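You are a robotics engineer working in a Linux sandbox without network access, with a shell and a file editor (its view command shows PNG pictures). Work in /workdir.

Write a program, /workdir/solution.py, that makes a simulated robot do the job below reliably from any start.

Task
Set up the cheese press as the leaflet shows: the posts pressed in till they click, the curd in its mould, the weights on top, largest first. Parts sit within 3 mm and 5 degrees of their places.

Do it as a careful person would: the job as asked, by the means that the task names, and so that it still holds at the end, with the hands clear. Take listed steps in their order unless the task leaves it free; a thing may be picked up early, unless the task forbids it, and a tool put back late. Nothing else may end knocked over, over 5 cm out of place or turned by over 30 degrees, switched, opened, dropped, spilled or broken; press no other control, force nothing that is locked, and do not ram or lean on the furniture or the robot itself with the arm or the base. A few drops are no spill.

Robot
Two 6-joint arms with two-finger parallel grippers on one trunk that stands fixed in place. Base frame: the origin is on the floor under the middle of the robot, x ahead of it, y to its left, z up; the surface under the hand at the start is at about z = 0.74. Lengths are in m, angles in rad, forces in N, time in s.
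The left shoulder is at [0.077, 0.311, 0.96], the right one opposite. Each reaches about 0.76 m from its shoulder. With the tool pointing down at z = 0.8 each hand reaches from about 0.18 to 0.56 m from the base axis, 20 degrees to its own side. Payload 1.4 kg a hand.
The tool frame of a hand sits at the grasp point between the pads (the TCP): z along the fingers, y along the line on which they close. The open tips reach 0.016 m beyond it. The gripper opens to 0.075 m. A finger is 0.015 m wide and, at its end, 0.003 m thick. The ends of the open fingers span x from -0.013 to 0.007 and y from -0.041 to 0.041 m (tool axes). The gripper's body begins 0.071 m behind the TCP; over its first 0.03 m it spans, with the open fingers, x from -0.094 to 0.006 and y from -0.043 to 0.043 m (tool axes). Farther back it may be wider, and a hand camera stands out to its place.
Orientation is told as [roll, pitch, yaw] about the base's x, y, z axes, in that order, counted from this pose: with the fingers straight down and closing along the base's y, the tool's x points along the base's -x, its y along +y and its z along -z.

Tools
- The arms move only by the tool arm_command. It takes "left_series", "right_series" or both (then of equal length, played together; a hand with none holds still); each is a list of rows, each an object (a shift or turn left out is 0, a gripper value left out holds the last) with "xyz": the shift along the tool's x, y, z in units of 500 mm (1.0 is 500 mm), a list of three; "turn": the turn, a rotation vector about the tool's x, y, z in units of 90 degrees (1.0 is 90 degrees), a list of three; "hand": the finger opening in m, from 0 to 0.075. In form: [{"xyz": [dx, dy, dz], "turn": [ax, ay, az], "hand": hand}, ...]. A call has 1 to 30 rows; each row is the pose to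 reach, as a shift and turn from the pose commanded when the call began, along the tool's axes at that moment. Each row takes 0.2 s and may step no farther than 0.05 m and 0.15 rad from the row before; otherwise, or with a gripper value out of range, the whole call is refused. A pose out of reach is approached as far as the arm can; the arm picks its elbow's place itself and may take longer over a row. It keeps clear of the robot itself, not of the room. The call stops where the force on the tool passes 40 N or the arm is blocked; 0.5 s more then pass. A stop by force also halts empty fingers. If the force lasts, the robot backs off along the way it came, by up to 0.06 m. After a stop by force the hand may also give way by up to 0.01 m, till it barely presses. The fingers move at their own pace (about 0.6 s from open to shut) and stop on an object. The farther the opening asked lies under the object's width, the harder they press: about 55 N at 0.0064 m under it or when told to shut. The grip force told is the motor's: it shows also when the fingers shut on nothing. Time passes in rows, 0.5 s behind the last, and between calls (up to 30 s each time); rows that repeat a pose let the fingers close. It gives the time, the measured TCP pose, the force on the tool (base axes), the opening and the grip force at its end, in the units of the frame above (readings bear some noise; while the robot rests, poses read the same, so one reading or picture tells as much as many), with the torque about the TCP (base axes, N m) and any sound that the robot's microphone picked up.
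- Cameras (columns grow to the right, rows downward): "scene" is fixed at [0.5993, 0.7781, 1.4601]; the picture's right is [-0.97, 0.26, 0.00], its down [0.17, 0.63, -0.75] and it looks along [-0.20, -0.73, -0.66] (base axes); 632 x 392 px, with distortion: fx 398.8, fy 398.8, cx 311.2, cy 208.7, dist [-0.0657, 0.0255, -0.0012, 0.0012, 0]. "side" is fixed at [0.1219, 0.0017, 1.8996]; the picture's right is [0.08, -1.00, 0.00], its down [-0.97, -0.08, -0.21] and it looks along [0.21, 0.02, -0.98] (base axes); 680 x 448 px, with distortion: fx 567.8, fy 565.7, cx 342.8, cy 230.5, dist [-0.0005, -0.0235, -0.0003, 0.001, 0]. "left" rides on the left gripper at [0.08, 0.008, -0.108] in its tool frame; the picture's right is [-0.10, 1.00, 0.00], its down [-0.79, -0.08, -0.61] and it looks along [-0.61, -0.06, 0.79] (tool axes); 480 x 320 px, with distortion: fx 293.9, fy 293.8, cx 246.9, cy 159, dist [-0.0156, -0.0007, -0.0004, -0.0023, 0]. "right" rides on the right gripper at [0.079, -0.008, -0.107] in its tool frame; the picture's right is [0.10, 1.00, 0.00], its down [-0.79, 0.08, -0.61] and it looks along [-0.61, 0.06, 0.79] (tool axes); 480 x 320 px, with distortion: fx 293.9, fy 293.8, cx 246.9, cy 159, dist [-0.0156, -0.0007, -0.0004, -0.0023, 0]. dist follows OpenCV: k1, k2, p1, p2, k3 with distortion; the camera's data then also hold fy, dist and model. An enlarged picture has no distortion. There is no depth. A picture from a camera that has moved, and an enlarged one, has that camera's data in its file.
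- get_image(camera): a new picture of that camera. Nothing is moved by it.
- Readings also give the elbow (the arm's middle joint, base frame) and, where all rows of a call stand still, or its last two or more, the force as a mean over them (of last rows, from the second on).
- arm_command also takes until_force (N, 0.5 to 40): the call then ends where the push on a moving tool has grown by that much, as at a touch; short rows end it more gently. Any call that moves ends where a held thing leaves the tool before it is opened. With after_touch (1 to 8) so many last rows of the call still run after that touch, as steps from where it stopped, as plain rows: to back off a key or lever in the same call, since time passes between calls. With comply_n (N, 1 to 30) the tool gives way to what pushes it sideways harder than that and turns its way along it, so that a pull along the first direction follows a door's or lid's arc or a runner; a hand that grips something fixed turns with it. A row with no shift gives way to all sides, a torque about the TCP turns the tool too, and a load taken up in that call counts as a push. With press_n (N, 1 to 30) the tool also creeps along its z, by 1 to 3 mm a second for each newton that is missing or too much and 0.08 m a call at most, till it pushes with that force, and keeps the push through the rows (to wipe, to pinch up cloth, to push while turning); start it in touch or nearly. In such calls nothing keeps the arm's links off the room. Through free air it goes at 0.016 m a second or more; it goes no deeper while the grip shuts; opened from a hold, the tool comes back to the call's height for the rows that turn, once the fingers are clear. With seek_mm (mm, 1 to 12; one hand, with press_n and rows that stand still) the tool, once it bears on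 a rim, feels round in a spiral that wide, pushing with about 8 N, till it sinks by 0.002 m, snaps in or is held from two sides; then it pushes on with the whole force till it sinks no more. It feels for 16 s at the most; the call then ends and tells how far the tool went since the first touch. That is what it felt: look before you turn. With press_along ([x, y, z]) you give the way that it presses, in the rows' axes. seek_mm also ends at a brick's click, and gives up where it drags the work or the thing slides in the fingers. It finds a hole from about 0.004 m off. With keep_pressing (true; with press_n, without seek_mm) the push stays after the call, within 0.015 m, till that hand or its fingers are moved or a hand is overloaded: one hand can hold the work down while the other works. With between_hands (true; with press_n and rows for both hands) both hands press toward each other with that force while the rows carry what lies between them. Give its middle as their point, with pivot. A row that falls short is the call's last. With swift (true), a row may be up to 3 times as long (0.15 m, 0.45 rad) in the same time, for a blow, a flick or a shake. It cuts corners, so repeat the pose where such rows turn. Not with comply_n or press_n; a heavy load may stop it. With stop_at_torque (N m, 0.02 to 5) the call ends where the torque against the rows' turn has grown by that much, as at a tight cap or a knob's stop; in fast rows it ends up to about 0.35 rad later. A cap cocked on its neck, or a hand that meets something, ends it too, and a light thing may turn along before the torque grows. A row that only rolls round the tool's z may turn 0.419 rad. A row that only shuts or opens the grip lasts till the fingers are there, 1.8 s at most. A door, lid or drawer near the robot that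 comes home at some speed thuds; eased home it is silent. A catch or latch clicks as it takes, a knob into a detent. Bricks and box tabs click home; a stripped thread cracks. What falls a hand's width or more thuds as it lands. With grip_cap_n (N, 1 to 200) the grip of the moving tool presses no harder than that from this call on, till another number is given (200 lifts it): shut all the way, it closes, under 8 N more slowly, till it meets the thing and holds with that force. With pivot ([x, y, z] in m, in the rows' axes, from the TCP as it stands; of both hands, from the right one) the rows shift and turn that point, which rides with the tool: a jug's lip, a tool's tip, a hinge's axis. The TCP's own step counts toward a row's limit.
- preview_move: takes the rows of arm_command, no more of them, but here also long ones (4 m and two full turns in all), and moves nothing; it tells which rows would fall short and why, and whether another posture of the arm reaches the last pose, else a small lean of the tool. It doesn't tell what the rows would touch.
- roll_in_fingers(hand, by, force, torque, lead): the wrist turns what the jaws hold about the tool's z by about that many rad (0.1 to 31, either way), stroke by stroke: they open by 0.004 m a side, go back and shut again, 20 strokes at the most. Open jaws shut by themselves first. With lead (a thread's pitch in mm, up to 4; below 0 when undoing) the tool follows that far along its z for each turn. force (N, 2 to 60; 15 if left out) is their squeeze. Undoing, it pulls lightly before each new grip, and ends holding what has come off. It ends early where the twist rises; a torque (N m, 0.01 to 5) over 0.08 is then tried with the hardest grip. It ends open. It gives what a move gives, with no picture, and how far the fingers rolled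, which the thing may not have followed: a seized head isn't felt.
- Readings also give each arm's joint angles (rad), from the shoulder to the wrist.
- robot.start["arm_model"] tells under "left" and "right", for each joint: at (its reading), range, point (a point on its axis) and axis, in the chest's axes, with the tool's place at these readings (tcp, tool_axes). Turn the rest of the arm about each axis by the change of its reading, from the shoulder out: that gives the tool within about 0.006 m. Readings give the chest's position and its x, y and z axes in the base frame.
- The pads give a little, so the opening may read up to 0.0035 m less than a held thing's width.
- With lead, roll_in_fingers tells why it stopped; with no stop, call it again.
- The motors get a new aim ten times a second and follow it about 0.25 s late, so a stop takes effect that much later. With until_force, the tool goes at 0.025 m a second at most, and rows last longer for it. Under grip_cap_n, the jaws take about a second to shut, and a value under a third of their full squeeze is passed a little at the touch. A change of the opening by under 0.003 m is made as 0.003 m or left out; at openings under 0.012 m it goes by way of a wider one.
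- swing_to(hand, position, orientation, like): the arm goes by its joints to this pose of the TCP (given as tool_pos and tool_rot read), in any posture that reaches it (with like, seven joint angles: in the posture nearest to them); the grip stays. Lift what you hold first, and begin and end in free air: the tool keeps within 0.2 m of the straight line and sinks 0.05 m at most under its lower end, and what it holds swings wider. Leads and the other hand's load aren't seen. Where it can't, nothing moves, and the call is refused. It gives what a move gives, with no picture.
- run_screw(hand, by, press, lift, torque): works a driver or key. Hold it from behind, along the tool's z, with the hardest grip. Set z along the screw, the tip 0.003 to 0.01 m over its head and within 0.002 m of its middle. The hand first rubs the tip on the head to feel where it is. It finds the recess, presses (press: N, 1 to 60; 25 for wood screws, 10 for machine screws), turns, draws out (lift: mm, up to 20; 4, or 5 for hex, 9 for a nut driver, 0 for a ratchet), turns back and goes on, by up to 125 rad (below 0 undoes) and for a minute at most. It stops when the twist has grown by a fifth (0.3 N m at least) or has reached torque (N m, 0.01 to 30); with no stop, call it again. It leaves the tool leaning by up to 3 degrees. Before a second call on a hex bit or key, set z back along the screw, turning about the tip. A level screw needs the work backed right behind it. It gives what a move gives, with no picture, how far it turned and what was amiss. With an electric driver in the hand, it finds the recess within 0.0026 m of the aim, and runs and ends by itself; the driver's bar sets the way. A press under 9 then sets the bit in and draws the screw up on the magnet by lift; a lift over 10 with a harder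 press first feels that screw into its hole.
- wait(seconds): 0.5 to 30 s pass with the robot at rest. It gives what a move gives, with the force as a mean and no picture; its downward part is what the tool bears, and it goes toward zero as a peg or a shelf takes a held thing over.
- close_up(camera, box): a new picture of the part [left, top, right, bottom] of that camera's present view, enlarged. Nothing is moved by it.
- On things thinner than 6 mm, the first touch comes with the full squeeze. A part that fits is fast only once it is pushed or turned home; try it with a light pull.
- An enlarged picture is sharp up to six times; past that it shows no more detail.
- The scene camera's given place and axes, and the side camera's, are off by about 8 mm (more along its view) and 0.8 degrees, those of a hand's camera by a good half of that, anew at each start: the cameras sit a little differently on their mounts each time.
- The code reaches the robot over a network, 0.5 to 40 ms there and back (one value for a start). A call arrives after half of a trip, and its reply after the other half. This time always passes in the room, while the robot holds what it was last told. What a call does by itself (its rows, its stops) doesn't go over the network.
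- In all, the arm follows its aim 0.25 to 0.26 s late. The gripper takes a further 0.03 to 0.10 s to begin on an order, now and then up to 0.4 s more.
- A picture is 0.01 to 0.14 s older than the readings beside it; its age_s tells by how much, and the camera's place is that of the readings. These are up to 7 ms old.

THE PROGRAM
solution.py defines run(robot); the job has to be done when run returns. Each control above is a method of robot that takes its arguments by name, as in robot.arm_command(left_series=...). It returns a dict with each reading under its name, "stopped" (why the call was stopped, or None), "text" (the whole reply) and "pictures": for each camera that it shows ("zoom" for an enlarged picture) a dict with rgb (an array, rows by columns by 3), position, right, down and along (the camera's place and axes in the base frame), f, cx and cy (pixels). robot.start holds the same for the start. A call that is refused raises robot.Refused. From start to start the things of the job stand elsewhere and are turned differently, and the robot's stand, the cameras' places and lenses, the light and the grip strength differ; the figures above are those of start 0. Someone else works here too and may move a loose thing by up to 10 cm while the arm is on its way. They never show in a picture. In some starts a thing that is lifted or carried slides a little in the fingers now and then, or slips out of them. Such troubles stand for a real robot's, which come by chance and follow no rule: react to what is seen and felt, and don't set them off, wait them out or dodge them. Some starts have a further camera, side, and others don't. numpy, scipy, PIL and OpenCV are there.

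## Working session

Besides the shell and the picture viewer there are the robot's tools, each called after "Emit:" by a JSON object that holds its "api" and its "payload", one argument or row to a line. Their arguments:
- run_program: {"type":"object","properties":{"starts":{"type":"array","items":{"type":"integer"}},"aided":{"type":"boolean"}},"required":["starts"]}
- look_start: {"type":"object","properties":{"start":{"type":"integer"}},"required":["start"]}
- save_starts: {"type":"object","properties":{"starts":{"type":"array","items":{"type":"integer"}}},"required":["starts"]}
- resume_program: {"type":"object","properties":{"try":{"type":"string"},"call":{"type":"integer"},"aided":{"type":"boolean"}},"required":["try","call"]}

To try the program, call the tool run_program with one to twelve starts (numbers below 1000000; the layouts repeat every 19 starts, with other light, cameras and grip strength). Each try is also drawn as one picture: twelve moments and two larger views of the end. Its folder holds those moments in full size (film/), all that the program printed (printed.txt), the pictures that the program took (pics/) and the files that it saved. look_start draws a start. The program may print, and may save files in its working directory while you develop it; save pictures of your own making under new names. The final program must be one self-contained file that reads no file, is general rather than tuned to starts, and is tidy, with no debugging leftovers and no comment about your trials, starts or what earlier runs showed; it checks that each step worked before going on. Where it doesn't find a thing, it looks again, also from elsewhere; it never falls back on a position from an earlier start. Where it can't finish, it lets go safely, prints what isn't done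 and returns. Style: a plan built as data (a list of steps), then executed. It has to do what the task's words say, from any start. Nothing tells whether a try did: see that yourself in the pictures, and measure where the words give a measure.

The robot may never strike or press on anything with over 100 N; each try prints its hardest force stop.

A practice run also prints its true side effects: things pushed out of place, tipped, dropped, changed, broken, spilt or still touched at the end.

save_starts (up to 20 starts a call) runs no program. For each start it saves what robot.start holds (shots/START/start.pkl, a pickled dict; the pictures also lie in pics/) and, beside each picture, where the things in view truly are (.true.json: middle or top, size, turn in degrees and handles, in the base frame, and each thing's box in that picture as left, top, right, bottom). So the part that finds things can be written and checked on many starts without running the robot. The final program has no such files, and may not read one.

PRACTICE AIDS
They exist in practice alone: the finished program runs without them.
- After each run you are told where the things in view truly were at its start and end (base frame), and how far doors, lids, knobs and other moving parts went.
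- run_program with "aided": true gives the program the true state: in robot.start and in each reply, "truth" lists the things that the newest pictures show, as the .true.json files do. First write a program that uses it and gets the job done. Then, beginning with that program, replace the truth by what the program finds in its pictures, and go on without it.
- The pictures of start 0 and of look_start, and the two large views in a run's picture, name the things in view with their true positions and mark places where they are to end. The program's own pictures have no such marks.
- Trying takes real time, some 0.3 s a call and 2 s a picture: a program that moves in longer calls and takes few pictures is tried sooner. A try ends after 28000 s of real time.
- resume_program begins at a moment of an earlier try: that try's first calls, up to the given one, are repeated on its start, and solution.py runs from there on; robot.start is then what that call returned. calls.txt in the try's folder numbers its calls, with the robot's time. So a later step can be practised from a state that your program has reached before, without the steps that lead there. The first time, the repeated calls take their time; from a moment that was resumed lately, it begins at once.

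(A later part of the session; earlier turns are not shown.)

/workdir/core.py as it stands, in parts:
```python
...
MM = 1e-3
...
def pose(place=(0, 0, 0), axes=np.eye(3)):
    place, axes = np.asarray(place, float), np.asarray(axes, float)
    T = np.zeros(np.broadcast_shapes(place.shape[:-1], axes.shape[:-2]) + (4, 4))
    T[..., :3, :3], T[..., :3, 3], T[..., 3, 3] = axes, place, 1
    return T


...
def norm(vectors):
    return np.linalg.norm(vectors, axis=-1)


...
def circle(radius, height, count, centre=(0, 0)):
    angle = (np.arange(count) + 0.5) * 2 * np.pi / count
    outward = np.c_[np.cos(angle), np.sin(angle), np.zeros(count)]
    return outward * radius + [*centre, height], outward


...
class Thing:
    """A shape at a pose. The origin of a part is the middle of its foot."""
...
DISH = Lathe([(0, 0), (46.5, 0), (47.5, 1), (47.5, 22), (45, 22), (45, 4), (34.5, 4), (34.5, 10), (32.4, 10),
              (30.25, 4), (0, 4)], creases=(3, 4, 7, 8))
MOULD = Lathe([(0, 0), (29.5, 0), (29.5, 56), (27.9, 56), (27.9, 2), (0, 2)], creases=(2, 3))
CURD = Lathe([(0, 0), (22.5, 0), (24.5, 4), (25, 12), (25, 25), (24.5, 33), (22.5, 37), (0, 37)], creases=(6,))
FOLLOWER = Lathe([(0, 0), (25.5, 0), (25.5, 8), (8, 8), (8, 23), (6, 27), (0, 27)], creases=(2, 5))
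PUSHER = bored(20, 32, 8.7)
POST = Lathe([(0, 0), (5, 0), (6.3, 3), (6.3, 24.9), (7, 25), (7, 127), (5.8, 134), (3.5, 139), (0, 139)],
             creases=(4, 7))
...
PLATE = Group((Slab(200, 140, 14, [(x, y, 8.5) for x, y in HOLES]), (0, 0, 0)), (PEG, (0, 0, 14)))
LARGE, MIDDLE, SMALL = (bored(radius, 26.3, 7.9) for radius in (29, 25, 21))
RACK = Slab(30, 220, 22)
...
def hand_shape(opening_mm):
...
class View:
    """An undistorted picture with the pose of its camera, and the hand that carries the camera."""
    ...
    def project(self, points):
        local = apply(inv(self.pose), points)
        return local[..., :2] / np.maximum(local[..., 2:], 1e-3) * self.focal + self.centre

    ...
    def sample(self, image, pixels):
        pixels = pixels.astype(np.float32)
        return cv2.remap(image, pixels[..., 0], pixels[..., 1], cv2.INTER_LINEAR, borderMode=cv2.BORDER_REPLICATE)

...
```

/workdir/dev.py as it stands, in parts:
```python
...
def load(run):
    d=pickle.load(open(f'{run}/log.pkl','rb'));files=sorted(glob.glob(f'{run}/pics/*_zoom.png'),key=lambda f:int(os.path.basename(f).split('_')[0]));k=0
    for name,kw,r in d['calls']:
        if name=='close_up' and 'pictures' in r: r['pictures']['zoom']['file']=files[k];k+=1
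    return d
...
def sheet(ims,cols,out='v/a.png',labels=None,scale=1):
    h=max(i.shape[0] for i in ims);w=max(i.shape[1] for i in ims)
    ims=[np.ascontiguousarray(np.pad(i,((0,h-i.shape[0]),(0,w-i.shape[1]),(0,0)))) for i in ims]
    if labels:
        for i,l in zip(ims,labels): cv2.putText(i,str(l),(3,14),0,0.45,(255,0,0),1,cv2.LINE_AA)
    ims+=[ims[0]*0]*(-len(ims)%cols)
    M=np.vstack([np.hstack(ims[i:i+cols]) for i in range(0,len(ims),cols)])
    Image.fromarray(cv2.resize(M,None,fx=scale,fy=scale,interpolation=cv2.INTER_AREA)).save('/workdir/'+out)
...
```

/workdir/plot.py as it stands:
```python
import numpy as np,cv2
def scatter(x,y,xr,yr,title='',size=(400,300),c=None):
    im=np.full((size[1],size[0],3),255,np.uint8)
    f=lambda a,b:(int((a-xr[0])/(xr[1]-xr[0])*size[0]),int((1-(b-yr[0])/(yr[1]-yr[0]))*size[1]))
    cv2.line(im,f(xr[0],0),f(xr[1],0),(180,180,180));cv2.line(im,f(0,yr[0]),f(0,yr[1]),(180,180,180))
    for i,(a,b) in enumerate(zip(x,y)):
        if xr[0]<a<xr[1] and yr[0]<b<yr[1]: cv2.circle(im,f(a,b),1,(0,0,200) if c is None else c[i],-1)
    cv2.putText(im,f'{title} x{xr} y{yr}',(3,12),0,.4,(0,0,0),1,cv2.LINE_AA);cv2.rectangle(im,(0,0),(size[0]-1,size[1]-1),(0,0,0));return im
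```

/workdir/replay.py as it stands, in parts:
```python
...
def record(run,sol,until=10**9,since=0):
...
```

Emit:
{"api": "run_program", "payload": {
  "starts": [93,94],
  "aided": true
}}

```text
start 93: the program ran to its end; ended at 624 s after 478 calls; force stops 0; side effects: none; picture: runs/021_start93/film.png
truly, at the start (base frame, m): cheese press base middle [0.369, -0.095, 0.757], turned -21.0 degrees; whey dish middle [0.311, 0.12, 0.76], turned 41.0 degrees; cheese mould middle [0.437, 0.162, 0.777], turned -4.0 degrees; round of curd middle [0.463, 0.36, 0.758], turned 126.0 degrees; follower middle [0.382, 0.285, 0.762], turned 89.0 degrees; pusher block middle [0.254, 0.268, 0.762], turned 66.0 degrees; pressing plate middle [0.485, -0.401, 0.799], turned -180.0 degrees; large press weight middle [0.247, -0.366, 0.759], turned 155.0 degrees; middle press weight middle [0.283, -0.49, 0.759], turned 143.0 degrees; small press weight middle [0.336, -0.295, 0.762], turned -36.0 degrees; press post middle [0.51, 0.27, 0.818], turned -90.0 degrees; press post middle [0.51, 0.21, 0.818], turned -90.0 degrees; press post middle [0.51, 0.15, 0.818], turned -90.0 degrees; press post middle [0.51, 0.09, 0.818], turned -90.0 degrees; right cheese board middle [0.405, -0.352, 0.744], turned -91.0 degrees; left cheese board middle [0.405, 0.18, 0.755], turned -90.0 degrees
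truly, at the end (base frame, m): cheese press base middle [0.369, -0.095, 0.757], turned -21.0 degrees; whey dish middle [0.311, 0.12, 0.76], turned 41.0 degrees; cheese mould middle [0.437, 0.162, 0.777], turned -4.0 degrees; round of curd middle [0.445, 0.355, 0.758], turned 125.0 degrees; follower middle [0.382, 0.285, 0.762], turned 89.0 degrees; pusher block middle [0.254, 0.268, 0.762], turned 66.0 degrees; pressing plate middle [0.485, -0.401, 0.799], turned -180.0 degrees; large press weight middle [0.247, -0.366, 0.759], turned 155.0 degrees; middle press weight middle [0.283, -0.49, 0.759], turned 143.0 degrees; small press weight middle [0.336, -0.295, 0.762], turned -36.0 degrees; press post middle [0.51, 0.27, 0.818], turned -90.0 degrees; press post middle [0.51, 0.21, 0.818], turned -90.0 degrees; press post middle [0.51, 0.15, 0.818], turned -90.0 degrees; press post middle [0.51, 0.09, 0.818], turned -90.0 degrees; left cheese board middle [0.405, 0.18, 0.755], turned -90.0 degrees; small yellow t-shirt middle [0.733, 0.379, 0.778], its own corners (two of the hem, then the upper outer ends) [[0.733, 0.368, 0.767], [0.747, 0.386, 0.745], [0.674, 0.402, 0.745], [0.815, 0.42, 0.747]], the middle of its top edge [0.74, 0.441, 0.745], 18% lying open
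CRASH e 732, in play
    self.lose()
    ~~~~~~~~~^^
  File "solution.py", line 739, in lose
    raise Trouble(f'it slipped out of the {self.side} hand')
<run_path>.Trouble: it slipped out of the left hand

calls 478 real 486 cpu 58

start 94: the program ran to its end; ended at 388 s after 268 calls; force stops 0; side effects: none; picture: runs/021_start94/film.png
truly, at the start (base frame, m): cheese press base middle [0.465, 0.008, 0.757], turned -82.0 degrees; whey dish middle [0.375, 0.215, 0.76], turned -90.0 degrees; cheese mould middle [0.488, 0.198, 0.777], turned 83.0 degrees; round of curd middle [0.516, 0.45, 0.758], turned 71.0 degrees; follower middle [0.344, 0.344, 0.762], turned -122.0 degrees; pusher block middle [0.48, 0.285, 0.765], turned -90.0 degrees; pressing plate middle [0.584, -0.324, 0.799], turned 15.0 degrees; large press weight middle [0.305, -0.269, 0.76], turned -3.0 degrees; middle press weight middle [0.364, -0.375, 0.762], turned 121.0 degrees; small press weight middle [0.375, -0.167, 0.762], turned -87.0 degrees; press post middle [0.56, 0.37, 0.818], turned -90.0 degrees; press post middle [0.56, 0.31, 0.818], turned -90.0 degrees; press post middle [0.56, 0.25, 0.818], turned -90.0 degrees; press post middle [0.56, 0.19, 0.818], turned -90.0 degrees; right cheese board middle [0.455, -0.255, 0.744], turned -87.0 degrees; left cheese board middle [0.455, 0.28, 0.755], turned -90.0 degrees
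truly, at the end (base frame, m): cheese press base middle [0.465, 0.008, 0.757], turned -82.0 degrees; whey dish middle [0.375, 0.215, 0.76], turned -90.0 degrees; cheese mould middle [0.488, 0.198, 0.777], turned 83.0 degrees; round of curd middle [0.591, 0.474, 0.758], turned 69.0 degrees; follower middle [0.344, 0.344, 0.762], turned -122.0 degrees; pusher block middle [0.48, 0.285, 0.765], turned -90.0 degrees; pressing plate middle [0.584, -0.324, 0.799], turned 15.0 degrees; large press weight middle [0.305, -0.269, 0.76], turned -3.0 degrees; middle press weight middle [0.364, -0.375, 0.762], turned 121.0 degrees; small press weight middle [0.375, -0.167, 0.762], turned -87.0 degrees; press post middle [0.56, 0.37, 0.818], turned -90.0 degrees; press post middle [0.56, 0.31, 0.818], turned -90.0 degrees; press post middle [0.56, 0.25, 0.818], turned -90.0 degrees; press post middle [0.56, 0.19, 0.818], turned -90.0 degrees; small yellow t-shirt middle [0.783, 0.479, 0.778], its own corners (two of the hem, then the upper outer ends) [[0.783, 0.468, 0.767], [0.797, 0.486, 0.745], [0.724, 0.502, 0.745], [0.865, 0.52, 0.747]], the middle of its top edge [0.79, 0.541, 0.745], 18% lying open; ironing basket middle [0.78, 0.487, 0.762], turned 0.0 degrees
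0 it is not where it was
CRASH e 732, in play
    self.lose()
    ~~~~~~~~~^^
  File "solution.py", line 739, in lose
    raise Trouble(f'it slipped out of the {self.side} hand')
<run_path>.Trouble: it slipped out of the left hand

calls 268 real 321 cpu 58
```

```bash
cd /workdir && cat > t16.py <<'E'
import pickle,sys,glob
for r in sorted(glob.glob('runs/%s_*'%sys.argv[1])):
    for o in pickle.load(open(r+'/out.pkl','rb')):
        print(r[-2:],o['k'],'m',o['mode'],'F %.1f/%.1f %.1f'%(o['F'][0],o['F2'],o['F'][1]*1e3),'p %.1f r %.1f'%(o['pitch'],o['roll']),o['true'][1],'kick %.1f %.1f %.0f'%o['kick'],o['rel'])
E
python t16.py 021; tail -n 12 runs/021_start93/notes.txt | head -4 | cut -c1-200;  grep -n "left the" runs/021_start9*/notes.txt | cut -c1-200
```

```text
93 0 m 0 F 5.8/5.7 48.4 p 0.1 r -0.0 0 kick 0.0 -1.3 -35 0.062
93 1 m 1 F 5.8/6.2 48.4 p 0.2 r 0.0 0 kick 1.0 -1.6 -35 0.053
93 2 m 2 F 3.3/2.5 48.8 p 0.2 r 0.0 0 kick 0.0 -1.4 -35 0.062
93 3 m 3 F 6.4/6.5 48.4 p 2.2 r -0.0 2 kick -6.2 -2.6 -35 0.053
93 4 m 4 F 5.4/5.2 48.4 p -1.8 r 0.1 2 kick 2.0 -1.4 -34 0.062
93 5 m 0 F 1.4/1.3 48.8 p -0.2 r 1.6 2 kick 1.1 -0.4 -35 0.053
93 6 m 1 F 1.3/1.0 48.8 p 0.2 r -1.6 2 kick 0.0 -1.2 -33 0.062
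93 7 m 2 F 6.0/6.0 48.4 p 0.2 r -0.1 0 kick 0.1 -0.4 -34 0.053
93 8 m 3 F 7.1/6.5 48.4 p 0.2 r 0.1 0 kick 0.0 -1.3 -34 0.062
93 9 m 4 F 5.5/5.5 48.4 p 0.2 r 0.2 0 kick 0.0 -1.3 -34 0.053
93 10 m 0 F 1.8/1.8 48.8 p 2.2 r 0.0 2 kick -1.0 -1.2 -34 0.062
93 11 m 1 F 5.9/5.9 48.4 p -2.0 r 0.1 2 kick 2.0 -1.5 -34 0.053
93 12 m 2 F 5.5/5.5 48.4 p 0.2 r 1.4 1 kick -0.6 3.3 -32 0.062
93 13 m 3 F 6.4/6.1 48.4 p 0.4 r -1.6 2 kick -0.7 -8.3 -34 0.053
93 14 m 4 F 2.0/1.7 48.8 p -0.1 r 0.1 0 kick 0.0 -1.0 -35 0.062
93 15 m 0 F 4.2/3.9 48.4 p 0.2 r 0.1 0 kick 0.0 -1.4 -34 0.053
93 16 m 1 F 5.6/6.1 48.4 p 0.4 r -0.0 0 kick -2.0 -1.2 -33 0.062
93 17 m 2 F 5.9/5.7 48.4 p 2.2 r 0.1 2 kick -6.2 -2.7 -33 0.053
93 18 m 3 F 1.5/1.3 48.8 p -1.9 r 0.1 2 kick 0.0 -0.6 -34 0.062
93 19 m 4 F 6.2/5.5 48.4 p 0.4 r 1.4 2 kick -1.6 2.9 -33 0.053
93 20 m 0 F 6.1/6.1 48.8 p 0.2 r -1.6 2 kick -0.1 -2.3 -33 0.062
93 21 m 1 F 1.9/2.3 49.1 p 0.2 r 0.1 0 kick 0.0 -1.5 -36 0.053
93 22 m 2 F 3.4/3.2 48.8 p 0.3 r -0.0 0 kick 0.0 -1.0 -34 0.062
93 23 m 3 F 2.2/2.3 49.1 p 0.3 r 0.1 0 kick 0.0 -1.4 -34 0.053
94 1 m 1 F 6.3/5.8 48.2 p 0.1 r -0.0 1 kick 0.0 0.1 -33 0.053
94 2 m 2 F 6.2/5.9 48.6 p 0.2 r -0.1 0 kick 0.0 0.1 -34 0.062
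94 3 m 3 F 6.5/6.3 48.2 p 2.0 r 0.1 2 kick -5.4 0.1 -34 0.053
94 4 m 4 F 5.9/5.9 48.6 p -1.8 r 0.0 2 kick 5.0 -0.9 -35 0.062
94 5 m 0 F 6.4/6.6 48.2 p -0.0 r 1.7 2 kick 0.0 5.5 -33 0.053
94 6 m 1 F 5.5/6.1 48.2 p 0.3 r -1.5 1 kick 0.2 -2.3 -34 0.062
94 7 m 2 F 6.8/6.3 48.2 p 0.3 r 0.0 0 kick -1.9 0.9 -33 0.053
94 8 m 3 F 6.1/5.1 48.2 p 0.0 r -0.0 0 kick 0.0 0.2 -34 0.062
94 9 m 4 F 5.9/5.6 48.2 p 0.2 r 0.1 0 kick 0.0 0.1 -34 0.053
  File "solution.py", line 745, in follow
    self.play([{'xyz': (step[:3, 3] / 0.5).tolist(), 'turn': (turned / (np.pi / 2)).tolist()}
    ~~~~~~~~~^^^^^^^^^^^^^^^^^^^^^^^^^^^^^^^^^^^^^^^^^^^^^^^^^^^^^^^^^^^^^^^^^^^^^^^^^^^^^^^^
               for step, turned in zip(steps, turns)])
runs/021_start93/notes.txt:102:   #478 {'stopped': 'stopped in row 5 (left hand): the held thing left the tool; the commanded pose is now the measured one'}
runs/021_start94/notes.txt:47:   #268 {'stopped': 'stopped in row 6 (left hand): the held thing left the tool; the commanded pose is now the measured one'}
```

```bash
cd /workdir && cat > frames.py <<'E'
"""cache the measure fits of logged runs: python frames.py 017 -> frames_017.pkl (plain data)"""
from replay import *
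import multiprocessing as mp
NAMES='BASE DISH MOULD CURD FOLLOWER PUSHER POST PLATE LARGE MIDDLE SMALL RACK'.split()
def one(run):
    m,F,r=record(run,run+'/sol.py',int(sys.argv[2]),84);names={id(getattr(m,n)):n for n in NAMES};out=[]
    names.update({id(m.hand_shape(k)):k for k in range(-3,78)})
    def th(t): return names.get(id(t.shape)),t.pose
    for f in F:
        if f['who']=='measure' and len(f['things'])>1 and f['things'][0].shape is not m.BASE:
            c=f['call'];T={t['name']:t for k in (c-2,c-1) for t in r.log[k][2].get('truth',[])}
            out.append(dict(run=run,call=c,things=[th(t) for t in f['things']],others=[th(t) for t in f['others'] if th(t)[0] is not None],truth=T,
              views=[dict(pic=r.log[k][2]['pictures']['zoom'],pose=v.pose,mount=v.mount,hand=names[id(v.hand)]) for k,v in zip((c-2,c-1),f['views'])]))
    return out
if __name__=='__main__':
    with mp.Pool(2) as P: R=sum(P.map(one,sorted(glob.glob(f'runs/{sys.argv[1]}_*')),1),[])
    pickle.dump(R,open(f'frames_{sys.argv[1]}.pkl','wb'));print(len(R))
E
time OMP_NUM_THREADS=1 python frames.py 017 250 | tail -1
cat > fr.py <<'E'
from dev import *
import core
def shape(n,over={}): return over.get(n) or (hand_shape(n) if isinstance(n,int) else getattr(core,n))
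def views(f):
    if '_v' not in f:
        f['_v']=[]
        for v in f['views']:
            V=View(dict(v['pic'],rgb=np.array(Image.open(v['pic']['file']).convert('RGB'))));V.pose,V.mount,V.hand=v['pose'],v['mount'],hand_shape(v['hand']);f['_v'].append(V)
    return [copy.copy(v) for v in f['_v']]
def scene(f,over={}): return [Thing(shape(n,over),T) for n,T in f['things']],[Thing(shape(n,over),T) for n,T in f['others']],views(f)
E
cat > t17.py <<'E'
from fr import *
from plot import *
F=[f for f in pickle.load(open('frames_017.pkl','rb')) if f['things'][0][0]=='CURD' and f['things'][0][1][2,3]>0.83]
print(len(F));ims=[]
for f in F[::2][:6]:
    T,O,V=scene(f);v=V[1];c=T[0];e=v.place-c.middle;a=c.pose[:3,2];s=np.cross(a,e);s/=norm(s)
    g=np.stack(np.meshgrid(np.arange(-30,30,.125),np.arange(44,-6,-.125)),-1)*MM
    im=v.sample(v.rgb,v.project(c.place+g[...,:1]*s+g[...,1:]*a))
    for r,z in CURD.profile*1e3:
        for sg in(-1,1): cv2.circle(im,(int((30+sg*r)*8),int((44-z)*8)),1,(255,0,255),-1)
    cv2.putText(im,'el %.0f'%np.degrees(np.arcsin(e@a/norm(e))),(5,15),0,.5,(255,0,0));ims.append(im)
sheet(ims,3)
E
OMP_NUM_THREADS=1 python t17.py
```

```text
178
20
real	6m6.388s
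user	10m32.556s
sys	0m4.003s
```

View /workdir/v/a.png

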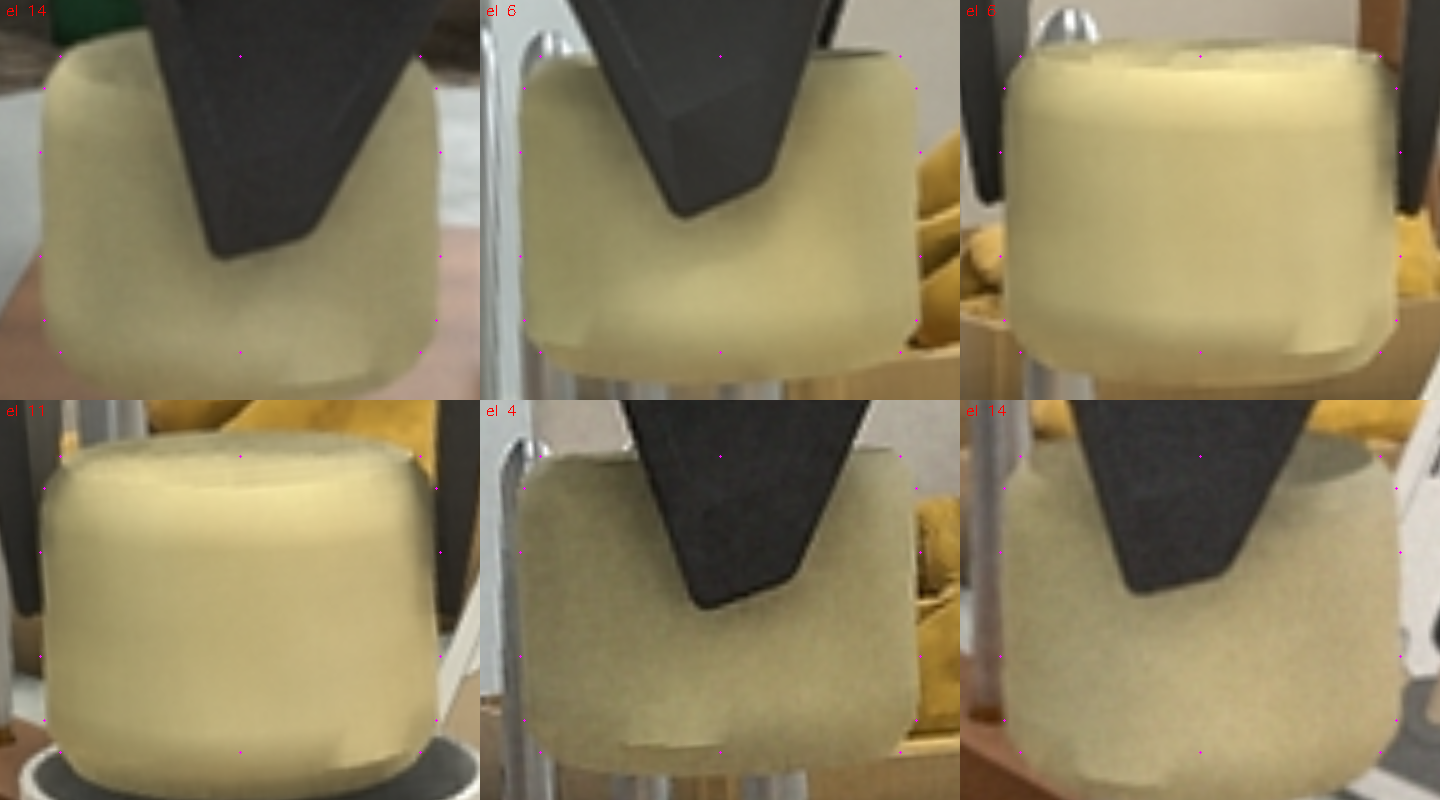

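```bash
cd /workdir && for p in dish mould pusher "large weight" "small weight"; do echo -n "$p: "; for f in runs/017_*/notes.txt; do awk -v p="Put the $p" '$0~p{on=1} on&&/closed/{print l; exit} on&&/spot/{l=$(NF-2)}' $f; done | tr '\n' ' '; echo; done; cat tfind.py | head -50; ls runs | cut -d_ -f1 | uniq -c | tr '\n' ' '
```

```text
dish: 0.2 8.7 0.2 0.2 0.1 0.1 0.3 0.0 0.2 
mould: 0.6 1.1 0.6 0.5 0.2 0.2 0.2 0.9 0.5 
pusher: 0.3 0.8 0.3 0.5 0.3 0.4 20.4 0.4 
large weight: 3.8 0.1 0.4 0.2 0.4 13.6 14.3 
small weight: 0.1 20.5 0.3 0.3 0.2 0.4 0.1 
from dev import *
import time,sys,multiprocessing as mp
cv2.setNumThreads(1)
NAMES={'dish':DISH,'mould':MOULD,'curd':CURD,'follower':FOLLOWER,'pusher':PUSHER,'large':LARGE,'middle':MIDDLE,'small':SMALL}
def one(run):
    d,arms,V=calibrated(run);line='';t0=time.time();others=[PLATFORM,Thing(BASE,d['base'],'base')];allv=V['left']+V['right']
    r=find_rack(V['left'][:10],others)
    if r:
        c=apply(d['toworld'],np.mean([true_thing(d['start'],'post',i)['centre'] for i in range(4)],0));line+=' rack %s'%((r[0].place-c)[:2]*1e3).round();others+=[r[0]]+r[1]
    else: line+=' NO RACK'
    t1=time.time()
    p=find_plate(V['right'][:10],others)
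    if p: line+=' plate %s'%((p.place-apply(d['toworld'],true_thing(d['start'],'plate')['centre']))[:2]*1e3).round();others.append(p)
    else: line+=' NO PLATE'
    t2=time.time()
    for n,sh in NAMES.items():
        t=true_thing(d['start'],n);side='right' if sh in(LARGE,MIDDLE,SMALL) else 'left'
        th=find_round(sh,V[side][:10],others)
        if th is None: line+=f' NO {n}';continue
        th.name=n;others.append(th);e=norm(th.middle-apply(d['toworld'],t['centre']))*1e3
        line+=f" {n[:3]} {e:.0f}/{abs(lean(th.pose)/DEG-t['tilt']):.0f}"+'!!'*int(e>9)
    return run[-2:]+line+' t %.0f %.0f %.0f'%(t1-t0,t2-t1,time.time()-t2)
with mp.Pool(2) as P:
    for l in P.map(one,RUNS): print(l)
      1 002       1 003       3 004       1 005       3 006      12 007       4 008       1 009       2 010       6 011       1 012       1 013       1 014       1 015       1 016      12 017       1 018       1 019       3 020       2 021 
```

```bash
cd /workdir && ls && wc -l src/*.py && cat build.py && cat ed.py
```

```text
build.py
cal.pkl
core.py
dev.py
devlog.py
ed.py
exp1.py
exp2.py
exp3.py
exp4.py
exp5.py
exp6.py
fake.py
fits.pkl
fr.py
frames.py
frames_017.pkl
keep_017.py
kin.py
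lay.py
mont.py
moves.pkl
old
pics
plot.py
replay.py
runs
shots
solution.py
src
start0
t1.py
t10.py
t11.py
t12.py
t13.py
t14.py
t15.py
t16.py
t17.py
t2.py
t3.py
t4.py
t5.py
t6.py
t7.py
t8.py
t9.py
tcal.py
tcal2.py
tcol.py
tcov.py
tfind.py
tfing.py
tjoint.py
tk.py
tl.py
tlag.py
tools_layout.py
tplan.py
v
v1.py
vis.py
  111 src/a_head.py
  193 src/b_shapes.py
   76 src/c_parts.py
   55 src/d_kinematics.py
  215 src/e_vision.py
  191 src/f_arm.py
  212 src/g_find.py
   77 src/h_calibrate.py
  203 src/i_plan.py
  564 src/j_job.py
 1897 total
import glob,sys
parts=sorted(glob.glob('/workdir/src/[a-y]_*.py'))
text=''.join(open(p).read() for p in parts)
open('/workdir/core.py','w').write(text.rstrip()+'\n')
for extra in sys.argv[1:]: text+='\n\n'+open(extra).read()
open('/workdir/solution.py','w').write(text.rstrip()+'\n')
def sub(p,*pairs):
    s=open(p).read()
    for a,b in zip(pairs[::2],pairs[1::2]):
        assert s.count(a)==1,(p,a,s.count(a));s=s.replace(a,b)
    open(p,'w').write(s)
```

```bash
cd /workdir && cat src/a_head.py src/b_shapes.py src/c_parts.py src/d_kinematics.py
```

```text
"""Set up the cheese press in the order that its leaflet shows.

Each arm first calibrates its joints and its camera on the press's base. The
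parts are found by fitting their outlines to the hand cameras' pictures. One
hand then brings a part to its seat while the other watches from the side.
Lengths are in metres and angles in radians; shapes are written in millimetres.
"""
import copy
import itertools
from contextlib import contextmanager, suppress
from dataclasses import dataclass
from functools import lru_cache
from operator import itemgetter

import cv2
import numpy as np
from scipy.optimize import least_squares
from scipy.spatial import ConvexHull
from scipy.spatial.transform import Rotation

MM = 1e-3
DEG = np.pi / 180
X, Y, Z = np.eye(3)
by_score = itemgetter(0)


class Trouble(Exception):
    """A step did not go as it should."""


class NotFound(Trouble):
    """A part is nowhere on the table."""


class NoWay(Trouble):
    """An arm cannot get to a pose without coming too near to something."""


class Astray(Trouble):
    """The base has been moved."""


class Stopped(Trouble):
    """An arm met too much force."""


# ---------------------------------------------------------------- poses

def turn(vector):
    """The rotation matrix of a rotation vector, or of each of many."""
    vector = np.asarray(vector, float)
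    if vector.ndim == 1:
        return cv2.Rodrigues(vector)[0]
    return Rotation.from_rotvec(vector.reshape(-1, 3)).as_matrix().reshape(vector.shape + (3,))


def about(axis, angle):
    return turn(np.multiply.outer(angle, axis))


def pose(place=(0, 0, 0), axes=np.eye(3)):
    place, axes = np.asarray(place, float), np.asarray(axes, float)
    T = np.zeros(np.broadcast_shapes(place.shape[:-1], axes.shape[:-2]) + (4, 4))
    T[..., :3, :3], T[..., :3, 3], T[..., 3, 3] = axes, place, 1
    return T


inv = np.linalg.inv


def apply(T, points):
    points = np.asarray(points, float)
    if T.ndim == 2:
        return points @ T[:3, :3].T + T[:3, 3]
    return points @ np.swapaxes(T[..., :3, :3], -1, -2) + T[..., None, :3, 3]


def raised(T, height):
    return pose(np.multiply.outer(height, Z)) @ T


def nudged(T, change):
    """T shifted by change[:3] and turned about its own origin by change[3:]."""
    return pose(T[:3, 3] + change[:3], turn(change[3:]) @ T[:3, :3])


def gap(T, origin):
    """The change that nudges origin to T."""
    turned = Rotation.from_matrix(T[:3, :3] @ origin[:3, :3].T).as_rotvec()
    return np.r_[T[:3, 3] - origin[:3, 3], turned]


def norm(vectors):
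    return np.linalg.norm(vectors, axis=-1)


def swing(start, end):
    """The least rotation that takes one unit vector to another."""
    axis = np.cross(start, end)
    return turn(axis / (norm(axis) + 1e-12) * np.arctan2(norm(axis), start @ end))


def lean(T):
    return np.arccos(np.clip(T[2, 2], -1, 1))


def spread(shift, angle):
    """Six standard deviations from millimetres and degrees, each one number or three."""
    return np.r_[np.ones(3) * shift * MM, np.ones(3) * angle * DEG]


# ---------------------------------------------------------------- shapes
# Each shape gives its edges as seen from an eye (points and tangents), tells
# which points it hides from an eye, and how far points are from its surface.

def circle(radius, height, count, centre=(0, 0)):
    angle = (np.arange(count) + 0.5) * 2 * np.pi / count
    outward = np.c_[np.cos(angle), np.sin(angle), np.zeros(count)]
    return outward * radius + [*centre, height], outward


def line(start, end, step):
    count = max(1, round(norm(end - start) / step))
    along = (np.arange(count)[:, None] + 0.5) / count
    return start + along * (end - start), np.tile((end - start) / norm(end - start), (count, 1))


def joined(edges):
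    edges = list(edges) or [(np.zeros((0, 3)), np.zeros((0, 3)))]
    return [np.concatenate(column) for column in zip(*edges)]


class Convex:
    """The hull of some corners."""

    def __init__(self, corners):
        self.corners = np.array(corners, float) * MM
        faces = np.unique(ConvexHull(self.corners).equations.round(7), axis=0)
        self.normals, self.offsets = faces[:, :3], faces[:, 3]
        self.middle = (self.corners.min(0) + self.corners.max(0)) / 2
        self.size = norm(self.corners - self.middle).max()

    def hides(self, points, eye, margin):
        near = points @ self.normals.T + self.offsets - margin
        far = self.normals @ eye + self.offsets - margin
        with np.errstate(divide='ignore', invalid='ignore'):
            crossing = near / (near - far)
        enters = np.where((near > 0) & (far <= 0), crossing, 0).max(1)
        leaves = np.where((near <= 0) & (far > 0), crossing, 1).min(1)
        return (enters < leaves) & ~((near > 0) & (far > 0)).any(1)

    def distance(self, points):
        return (points @ self.normals.T + self.offsets).max(-1)


def box(x, y, z):
    return Convex(list(itertools.product(x, y, z)))


class Slab(Convex):
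    """A flat block with round holes (x, y, radius) in its top."""

    def __init__(self, length, width, height, holes=()):
        super().__init__(list(itertools.product((-length / 2, length / 2), (-width / 2, width / 2), (0, height))))
        self.holes = np.reshape(holes, (-1, 3)) * MM
        self.height = height * MM
        self.rim = np.array([(1, 1, 1), (-1, 1, 1), (-1, -1, 1), (1, -1, 1)]) * [length / 2, width / 2, height] * MM
        rim = joined(self.sides(15 * MM))[0]
        self.skin = np.vstack([rim, rim * [1, 1, 0], rim * [0.5, 0.5, 0]])

    def sides(self, step):
        return [line(a, b, step) for a, b in zip(self.rim, np.roll(self.rim, 1, axis=0))]

    def edges(self, eye, step):
        found = self.sides(1.5 * step)
        for x, y, radius in self.holes:
            points, outward = circle(radius, self.height, max(20, int(2 * np.pi * radius / step)), (x, y))
            found.append((points, np.cross(Z, outward)))
        return joined(found)

    def distance(self, points):
        beyond = np.abs(points - self.middle) - (self.rim[0] - self.middle)
        return norm(np.maximum(beyond, 0)) + np.minimum(beyond.max(-1), 0)


class Lathe:
    """A round body. Its profile (radius, height) runs from the underside outward, up and back in;
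    the corners numbered in creases show as lines even where they are not on the silhouette."""

    def __init__(self, profile, creases=()):
        self.profile, self.creases = np.array(profile, float) * MM, creases
        steps = np.diff(self.profile, axis=0)
        self.lengths = norm(steps)
        self.runs = steps / self.lengths[:, None]
        self.normals = self.runs[:, ::-1] * [1, -1]
        self.radius, self.height = self.profile.max(0)
        self.middle, self.size = Z * self.height / 2, np.hypot(self.radius, self.height / 2)
        levels = np.linspace(0, self.height, 2 + int(self.height / 0.02))
        self.skin = np.vstack([circle(self.radius, level, 4 + int(self.radius / 0.003))[0] for level in levels])

    def edges(self, eye, step):
        found = []
        for i, (radius, height) in list(enumerate(self.profile))[1:-1]:
            points, outward = circle(radius, height, max(16, int(2 * np.pi * radius / step)))
            before, after = (n[0] * (outward @ eye - radius) + n[1] * (eye[2] - height) > 0
                             for n in self.normals[i - 1:i + 1])
            convex = self.runs[i - 1] @ self.normals[i] > 0
            shown = ((before != after) & convex) | (before & after & (i in self.creases))
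            found.append((points[shown], np.cross(Z, outward[shown])))
        for start, end, normal in zip(self.profile, self.profile[1:], self.normals):
            if normal[0] < 0.2 or norm(end - start) < step / 2:
                continue
            cosine = (start[0] - normal[1] * (eye[2] - start[1]) / normal[0]) / (norm(eye[:2]) + 1e-9)
            if abs(cosine) < 1:
                for angle in np.arctan2(eye[1], eye[0]) + np.array([-1, 1]) * np.arccos(cosine):
                    plane = np.array([[np.cos(angle), np.sin(angle), 0], Z])
                    found.append(line(start @ plane, end @ plane, step))
        return joined(found)

    def hides(self, points, eye, margin):
        depth = norm(eye - points)[:, None]
        way = (eye - points) / depth
        start = self.profile[:-1] + self.normals * margin
        flat = np.abs(self.normals[:, 0]) < 1e-6
        slope = -self.normals[:, 1] / np.where(flat, 1, self.normals[:, 0])
        pp, pw, ww = ((a[:, :2] * b[:, :2]).sum(1)[:, None] for a, b in ((points, points), (points, way), (way, way)))
        r0, r1 = start[:, 0] + slope * (points[:, 2:] - start[:, 1]), slope * way[:, 2:]
        a, b, c = ww - r1 * r1, pw - r0 * r1, pp - r0 * r0
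        hidden = np.zeros(len(points), bool)
        with np.errstate(divide='ignore', invalid='ignore'):
            for sign in (-1, 1):
                t = np.where(flat, (start[:, 1] - points[:, 2:]) / way[:, 2:], (sign * np.sqrt(b * b - a * c) - b) / a)
                radius = np.sqrt(pp + 2 * t * pw + t * t * ww) - start[:, 0]
                height = points[:, 2:] + t * way[:, 2:] - start[:, 1]
                along = radius * self.runs[:, 0] + height * self.runs[:, 1]
                off = radius * self.normals[:, 0] + height * self.normals[:, 1]
                within = (along > -margin) & (along < self.lengths + margin) & (np.abs(off) < 1e-5)
                hidden |= (within & (t > 0.4 * MM) & (t < depth)).any(1)
        return hidden

    def distance(self, points):
        radius, height = norm(points[..., :2]), points[..., 2]
        least, inside = np.inf, False
        for (r, z), (dr, dz), length in zip(self.profile, self.runs, self.lengths):
            along = np.clip((radius - r) * dr + (height - z) * dz, 0, length)
            least = np.minimum(least, np.hypot(radius - r - along * dr, height - z - along * dz))
            if dz:
                inside = inside ^ (((z > height) != (z + length * dz > height)) & (radius < r + (height - z) * dr / dz))
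        return np.where(inside, -least, least)


class Wire:
    """Bare edges that hide nothing."""

    def __init__(self, *lines):
        self.lines = [np.array(points, float) * MM for points in lines]
        self.middle = np.vstack(self.lines).mean(0)

    def edges(self, eye, step):
        return joined(line(a, b, step) for points in self.lines for a, b in zip(points, points[1:]))

    def hides(self, points, eye, margin):
        return np.zeros(len(points), bool)


class Group:
    """Shapes fixed to each other, each given with its offset."""

    def __init__(self, *members):
        self.members = [(shape, np.array(offset, float) * MM) for shape, offset in members]
        balls = np.array([(*(shape.middle + offset), shape.size) for shape, offset in self.members])
        self.middle = balls[:, :3].mean(0)
        self.size = (norm(balls[:, :3] - self.middle) + balls[:, 3]).max()

    @property
    def skin(self):
        return np.vstack([shape.skin + offset for shape, offset in self.members])

    def edges(self, eye, step):
        found = [(shape.edges(eye - offset, step), offset) for shape, offset in self.members]
        return joined((points + offset, tangents) for (points, tangents), offset in found)

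    def hides(self, points, eye, margin):
        return np.any([shape.hides(points - offset, eye - offset, margin) for shape, offset in self.members], axis=0)

    def distance(self, points):
        return np.min([shape.distance(points - offset) for shape, offset in self.members], axis=0)


@dataclass(eq=False)
class Thing:
    """A shape at a pose. The origin of a part is the middle of its foot."""
    shape: object
    pose: np.ndarray

    @property
    def place(self):
        return self.pose[:3, 3]

    @property
    def middle(self):
        return apply(self.pose, self.shape.middle)


# ---------------------------------------------------------------- the press and the hand

def bored(radius, height, bore):
    """A ring with chamfered edges."""
    return Lathe([(bore, 2), (10, 0), (radius - 0.8, 0), (radius, 0.8), (radius, height - 0.8),
                  (radius - 0.8, height), (10, height), (bore, height - 2), (bore, 2)], creases=(5, 7))


TABLE, BOARD = 0.74, 0.749
HOLES = [(x, y) for x in (-82, 82) for y in (-52, 52)]
RACK_HOLES = [(0, y) for y in (-90, -30, 30, 90)]

BASE = Slab(210, 150, 35, [(0, 0, 49)] + [(x, y, 6.7) for x, y in HOLES])
DISH = Lathe([(0, 0), (46.5, 0), (47.5, 1), (47.5, 22), (45, 22), (45, 4), (34.5, 4), (34.5, 10), (32.4, 10),
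              (30.25, 4), (0, 4)], creases=(3, 4, 7, 8))
MOULD = Lathe([(0, 0), (29.5, 0), (29.5, 56), (27.9, 56), (27.9, 2), (0, 2)], creases=(2, 3))
CURD = Lathe([(0, 0), (22.5, 0), (24.5, 4), (25, 12), (25, 25), (24.5, 33), (22.5, 37), (0, 37)], creases=(6,))
FOLLOWER = Lathe([(0, 0), (25.5, 0), (25.5, 8), (8, 8), (8, 23), (6, 27), (0, 27)], creases=(2, 5))
PUSHER = bored(20, 32, 8.7)
POST = Lathe([(0, 0), (5, 0), (6.3, 3), (6.3, 24.9), (7, 25), (7, 127), (5.8, 134), (3.5, 139), (0, 139)],
             creases=(4, 7))
PEG = Lathe([(0, 0), (7, 0), (7, 78), (4.5, 86), (0, 86)], creases=(3,))
PLATE = Group((Slab(200, 140, 14, [(x, y, 8.5) for x, y in HOLES]), (0, 0, 0)), (PEG, (0, 0, 14)))
LARGE, MIDDLE, SMALL = (bored(radius, 26.3, 7.9) for radius in (29, 25, 21))
RACK = Slab(30, 220, 22)

# Colours as a picture's tones give them: green, log(red / green), log(blue / green); and how far each may be off.
BLACK = (135, 0, 0), (35, 0.05, 0.05)
COLOURS = {DISH: ((115, -0.3, 0.24), (35, 0.13, 0.1)), MOULD: ((205, 0, -0.01), (45, 0.05, 0.05)),
           CURD: ((240, 0.02, -0.13), (35, 0.05, 0.05)), FOLLOWER: ((245, 0, -0.01), (35, 0.05, 0.05)),
           PUSHER: ((145, 0.11, -0.08), (25, 0.06, 0.05)), LARGE: BLACK, MIDDLE: BLACK, SMALL: BLACK}

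PLATFORM = Thing(box((-100, 170), (-435, 435), (790, 855)), np.eye(4))


def leaflet_behind(x):
    """The room that the leaflet may take up, leaning back behind the things that reach out to x."""
    near = x / MM + 45
    side = (near, 740), (near + 135, 1010), (near + 400, 1010), (near + 400, 740)
    return Thing(Convex([(x, y, z) for y in (-300, 300) for x, z in side]), np.eye(4))


# A finger's cross-sections in the tool frame: z, the x of its far edge, its thickness. Its near face is at x = 7.
FINGER = [(16, -7, 2.3), (6, -13, 3.6), (-5, -22, 5.6), (-15, -31, 7.9), (-25, -41, 12.1), (-35, -51, 16.3),
          (-46, -64, 20), (-56, -90, 23), (-68, -92, 23)]

# The edges of the open fingers that their own camera sees against the room.
OPEN_FINGERS = Wire(*(line for side in (-1, 1) for line in (
    [(7, side * (37.5 + out), z) for z, out in ((12, 2.5), (8, 3.5), (2, 4.6), (-12, 7.1), (-19, 9.6), (-35, 16.3))],
    [(x, side * 37.5, z) for x, z in ((-6.4, 9), (-9.9, 5), (-14.6, 0), (-18.7, -6), (-27.7, -20))])))


@lru_cache(maxsize=None)
def hand_shape(opening_mm):
    pieces = [box((-94, 6), (-50, 50), (-101, -71)), box((-78, -10), (-32, 32), (-200, -101)),
              box((-10, 60), (-8, 8), (-124, -114))]
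    for side, (first, last) in itertools.product((-1, 1), ((0, 3), (2, 6), (5, 9))):
        pieces.append(Convex([(x, side * (opening_mm / 2 + out), z) for z, far, thickness in FINGER[first:last]
                              for x, out in ((7, 0), (7, thickness), (far, 0), (far, thickness))]))
    return Group(*((piece, (0, 0, 0)) for piece in pieces))


@lru_cache(maxsize=None)
def hand_balls(opening_mm):
    """Balls (x, y, z, radius) that fill the fingers, the gripper's body, the wrist and, last, the camera."""
    balls = []
    for side, (z, far, thickness) in itertools.product((-1, 1), FINGER):
        radius = thickness / 2
        for x in np.linspace(far + radius, 7 - radius, 2 + int((7 - far) / (thickness + 8))):
            balls.append((x, side * (opening_mm / 2 + radius), min(z, 16 - radius), radius))
    balls += [(x, y, -86, 15) for x in np.linspace(-79, -7, 5) for y in np.linspace(-36, 36, 5)]
    balls += [(-44, 0, z, 40) for z in (-125, -165)]
    balls += [(x, 0, -118, 10) for x in (5, 25, 45, 65)] + [(86, 0, -114, 22)]
    return np.array(balls) * MM


# ---------------------------------------------------------------- kinematics
# Joint angles: swivel, shoulder, elbow, wrist pitch, wrist yaw, roll.

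SHOULDER_OFFSET, UPPER_ARM, FOREARM, WRIST_LINK = 0.02, 0.264, 0.25224, 0.074
FOREARM_BEND = 0.24017
WRIST_TO_TCP = np.array([0.044, 0, 0.1663])
FINGERS_DOWN = np.diag([-1.0, 1, -1])
JOINT_RANGE = np.array([(-2.5, 2.5), (-1.53, 2.05), (0.45, 3.05), (-1.535, 1.535), (-1.535, 1.535), (-2.059, 2.059)])
STIFFNESS = np.array([80, 75, 68, 12, 12, 12])  # N m / rad


def forward(axis, q):
    """The tool's pose and the places of shoulder, elbow, forearm's end and wrist, for an arm on this swivel axis."""
    swivel, shoulder, elbow, wrist, yaw, roll = np.moveaxis(q, -1, 0)
    pitch = shoulder + elbow + wrist - np.pi
    outward = np.stack([np.cos(swivel), np.sin(swivel), 0 * swivel], -1)
    chain = [axis + SHOULDER_OFFSET * outward]
    for length, angle in ((UPPER_ARM, shoulder), (FOREARM, shoulder + elbow - FOREARM_BEND), (-WRIST_LINK, pitch)):
        chain.append(chain[-1] + length * (np.sin(angle)[..., None] * outward + np.cos(angle)[..., None] * Z))
    axes = about(Z, swivel) @ about(Y, pitch) @ about(X, yaw) @ about(Z, roll) @ FINGERS_DOWN
    return pose(chain[-1] + axes @ WRIST_TO_TCP, axes), np.stack(chain, -2)


def backward(axis, T):
    """The joint angles for a pose of the tool. The elbow is straight where the pose is too far."""
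    wrist = T[..., :3, 3] - T[..., :3, :3] @ WRIST_TO_TCP - axis
    swivel = np.arctan2(wrist[..., 1], wrist[..., 0])
    M = about(Z, -swivel) @ T[..., :3, :3] @ FINGERS_DOWN
    pitch = np.arctan2(M[..., 0, 2], M[..., 2, 2])
    out = norm(wrist[..., :2]) - SHOULDER_OFFSET + WRIST_LINK * np.sin(pitch)
    up = wrist[..., 2] + WRIST_LINK * np.cos(pitch)
    bend = np.arccos(np.clip((out ** 2 + up ** 2 - UPPER_ARM ** 2 - FOREARM ** 2) / (2 * UPPER_ARM * FOREARM), -1, 1))
    shoulder = np.arctan2(out, up) - np.arctan2(FOREARM * np.sin(bend), UPPER_ARM + FOREARM * np.cos(bend))
    elbow = bend + FOREARM_BEND
    return np.stack([swivel, shoulder, elbow, pitch + np.pi - shoulder - elbow,
                     -np.arcsin(np.clip(M[..., 1, 2], -1, 1)), np.arctan2(M[..., 1, 0], M[..., 1, 1])], -1)


def jacobian(axis, q):
    """How the tool shifts and turns with each joint, as columns."""
    here = forward(axis, q)[0]
    return np.array([gap(there, here) for there in forward(axis, q + 1e-4 * np.eye(6))[0]]).T / 1e-4


def pointing(heading, tilt):
    """The tool's axes with the fingers tilted from straight down toward a heading."""
    return about(Z, heading) @ about(Y, -tilt) @ FINGERS_DOWN


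def sagged(q, errors):
    """The true joint angles at these readings; errors holds six offsets and the wrist's give under the hand."""
    pitch = q[..., 1:4].sum(-1) - np.pi
    return q + errors[:6] - np.multiply.outer(np.sin(pitch) * errors[6], np.eye(6)[3])
```

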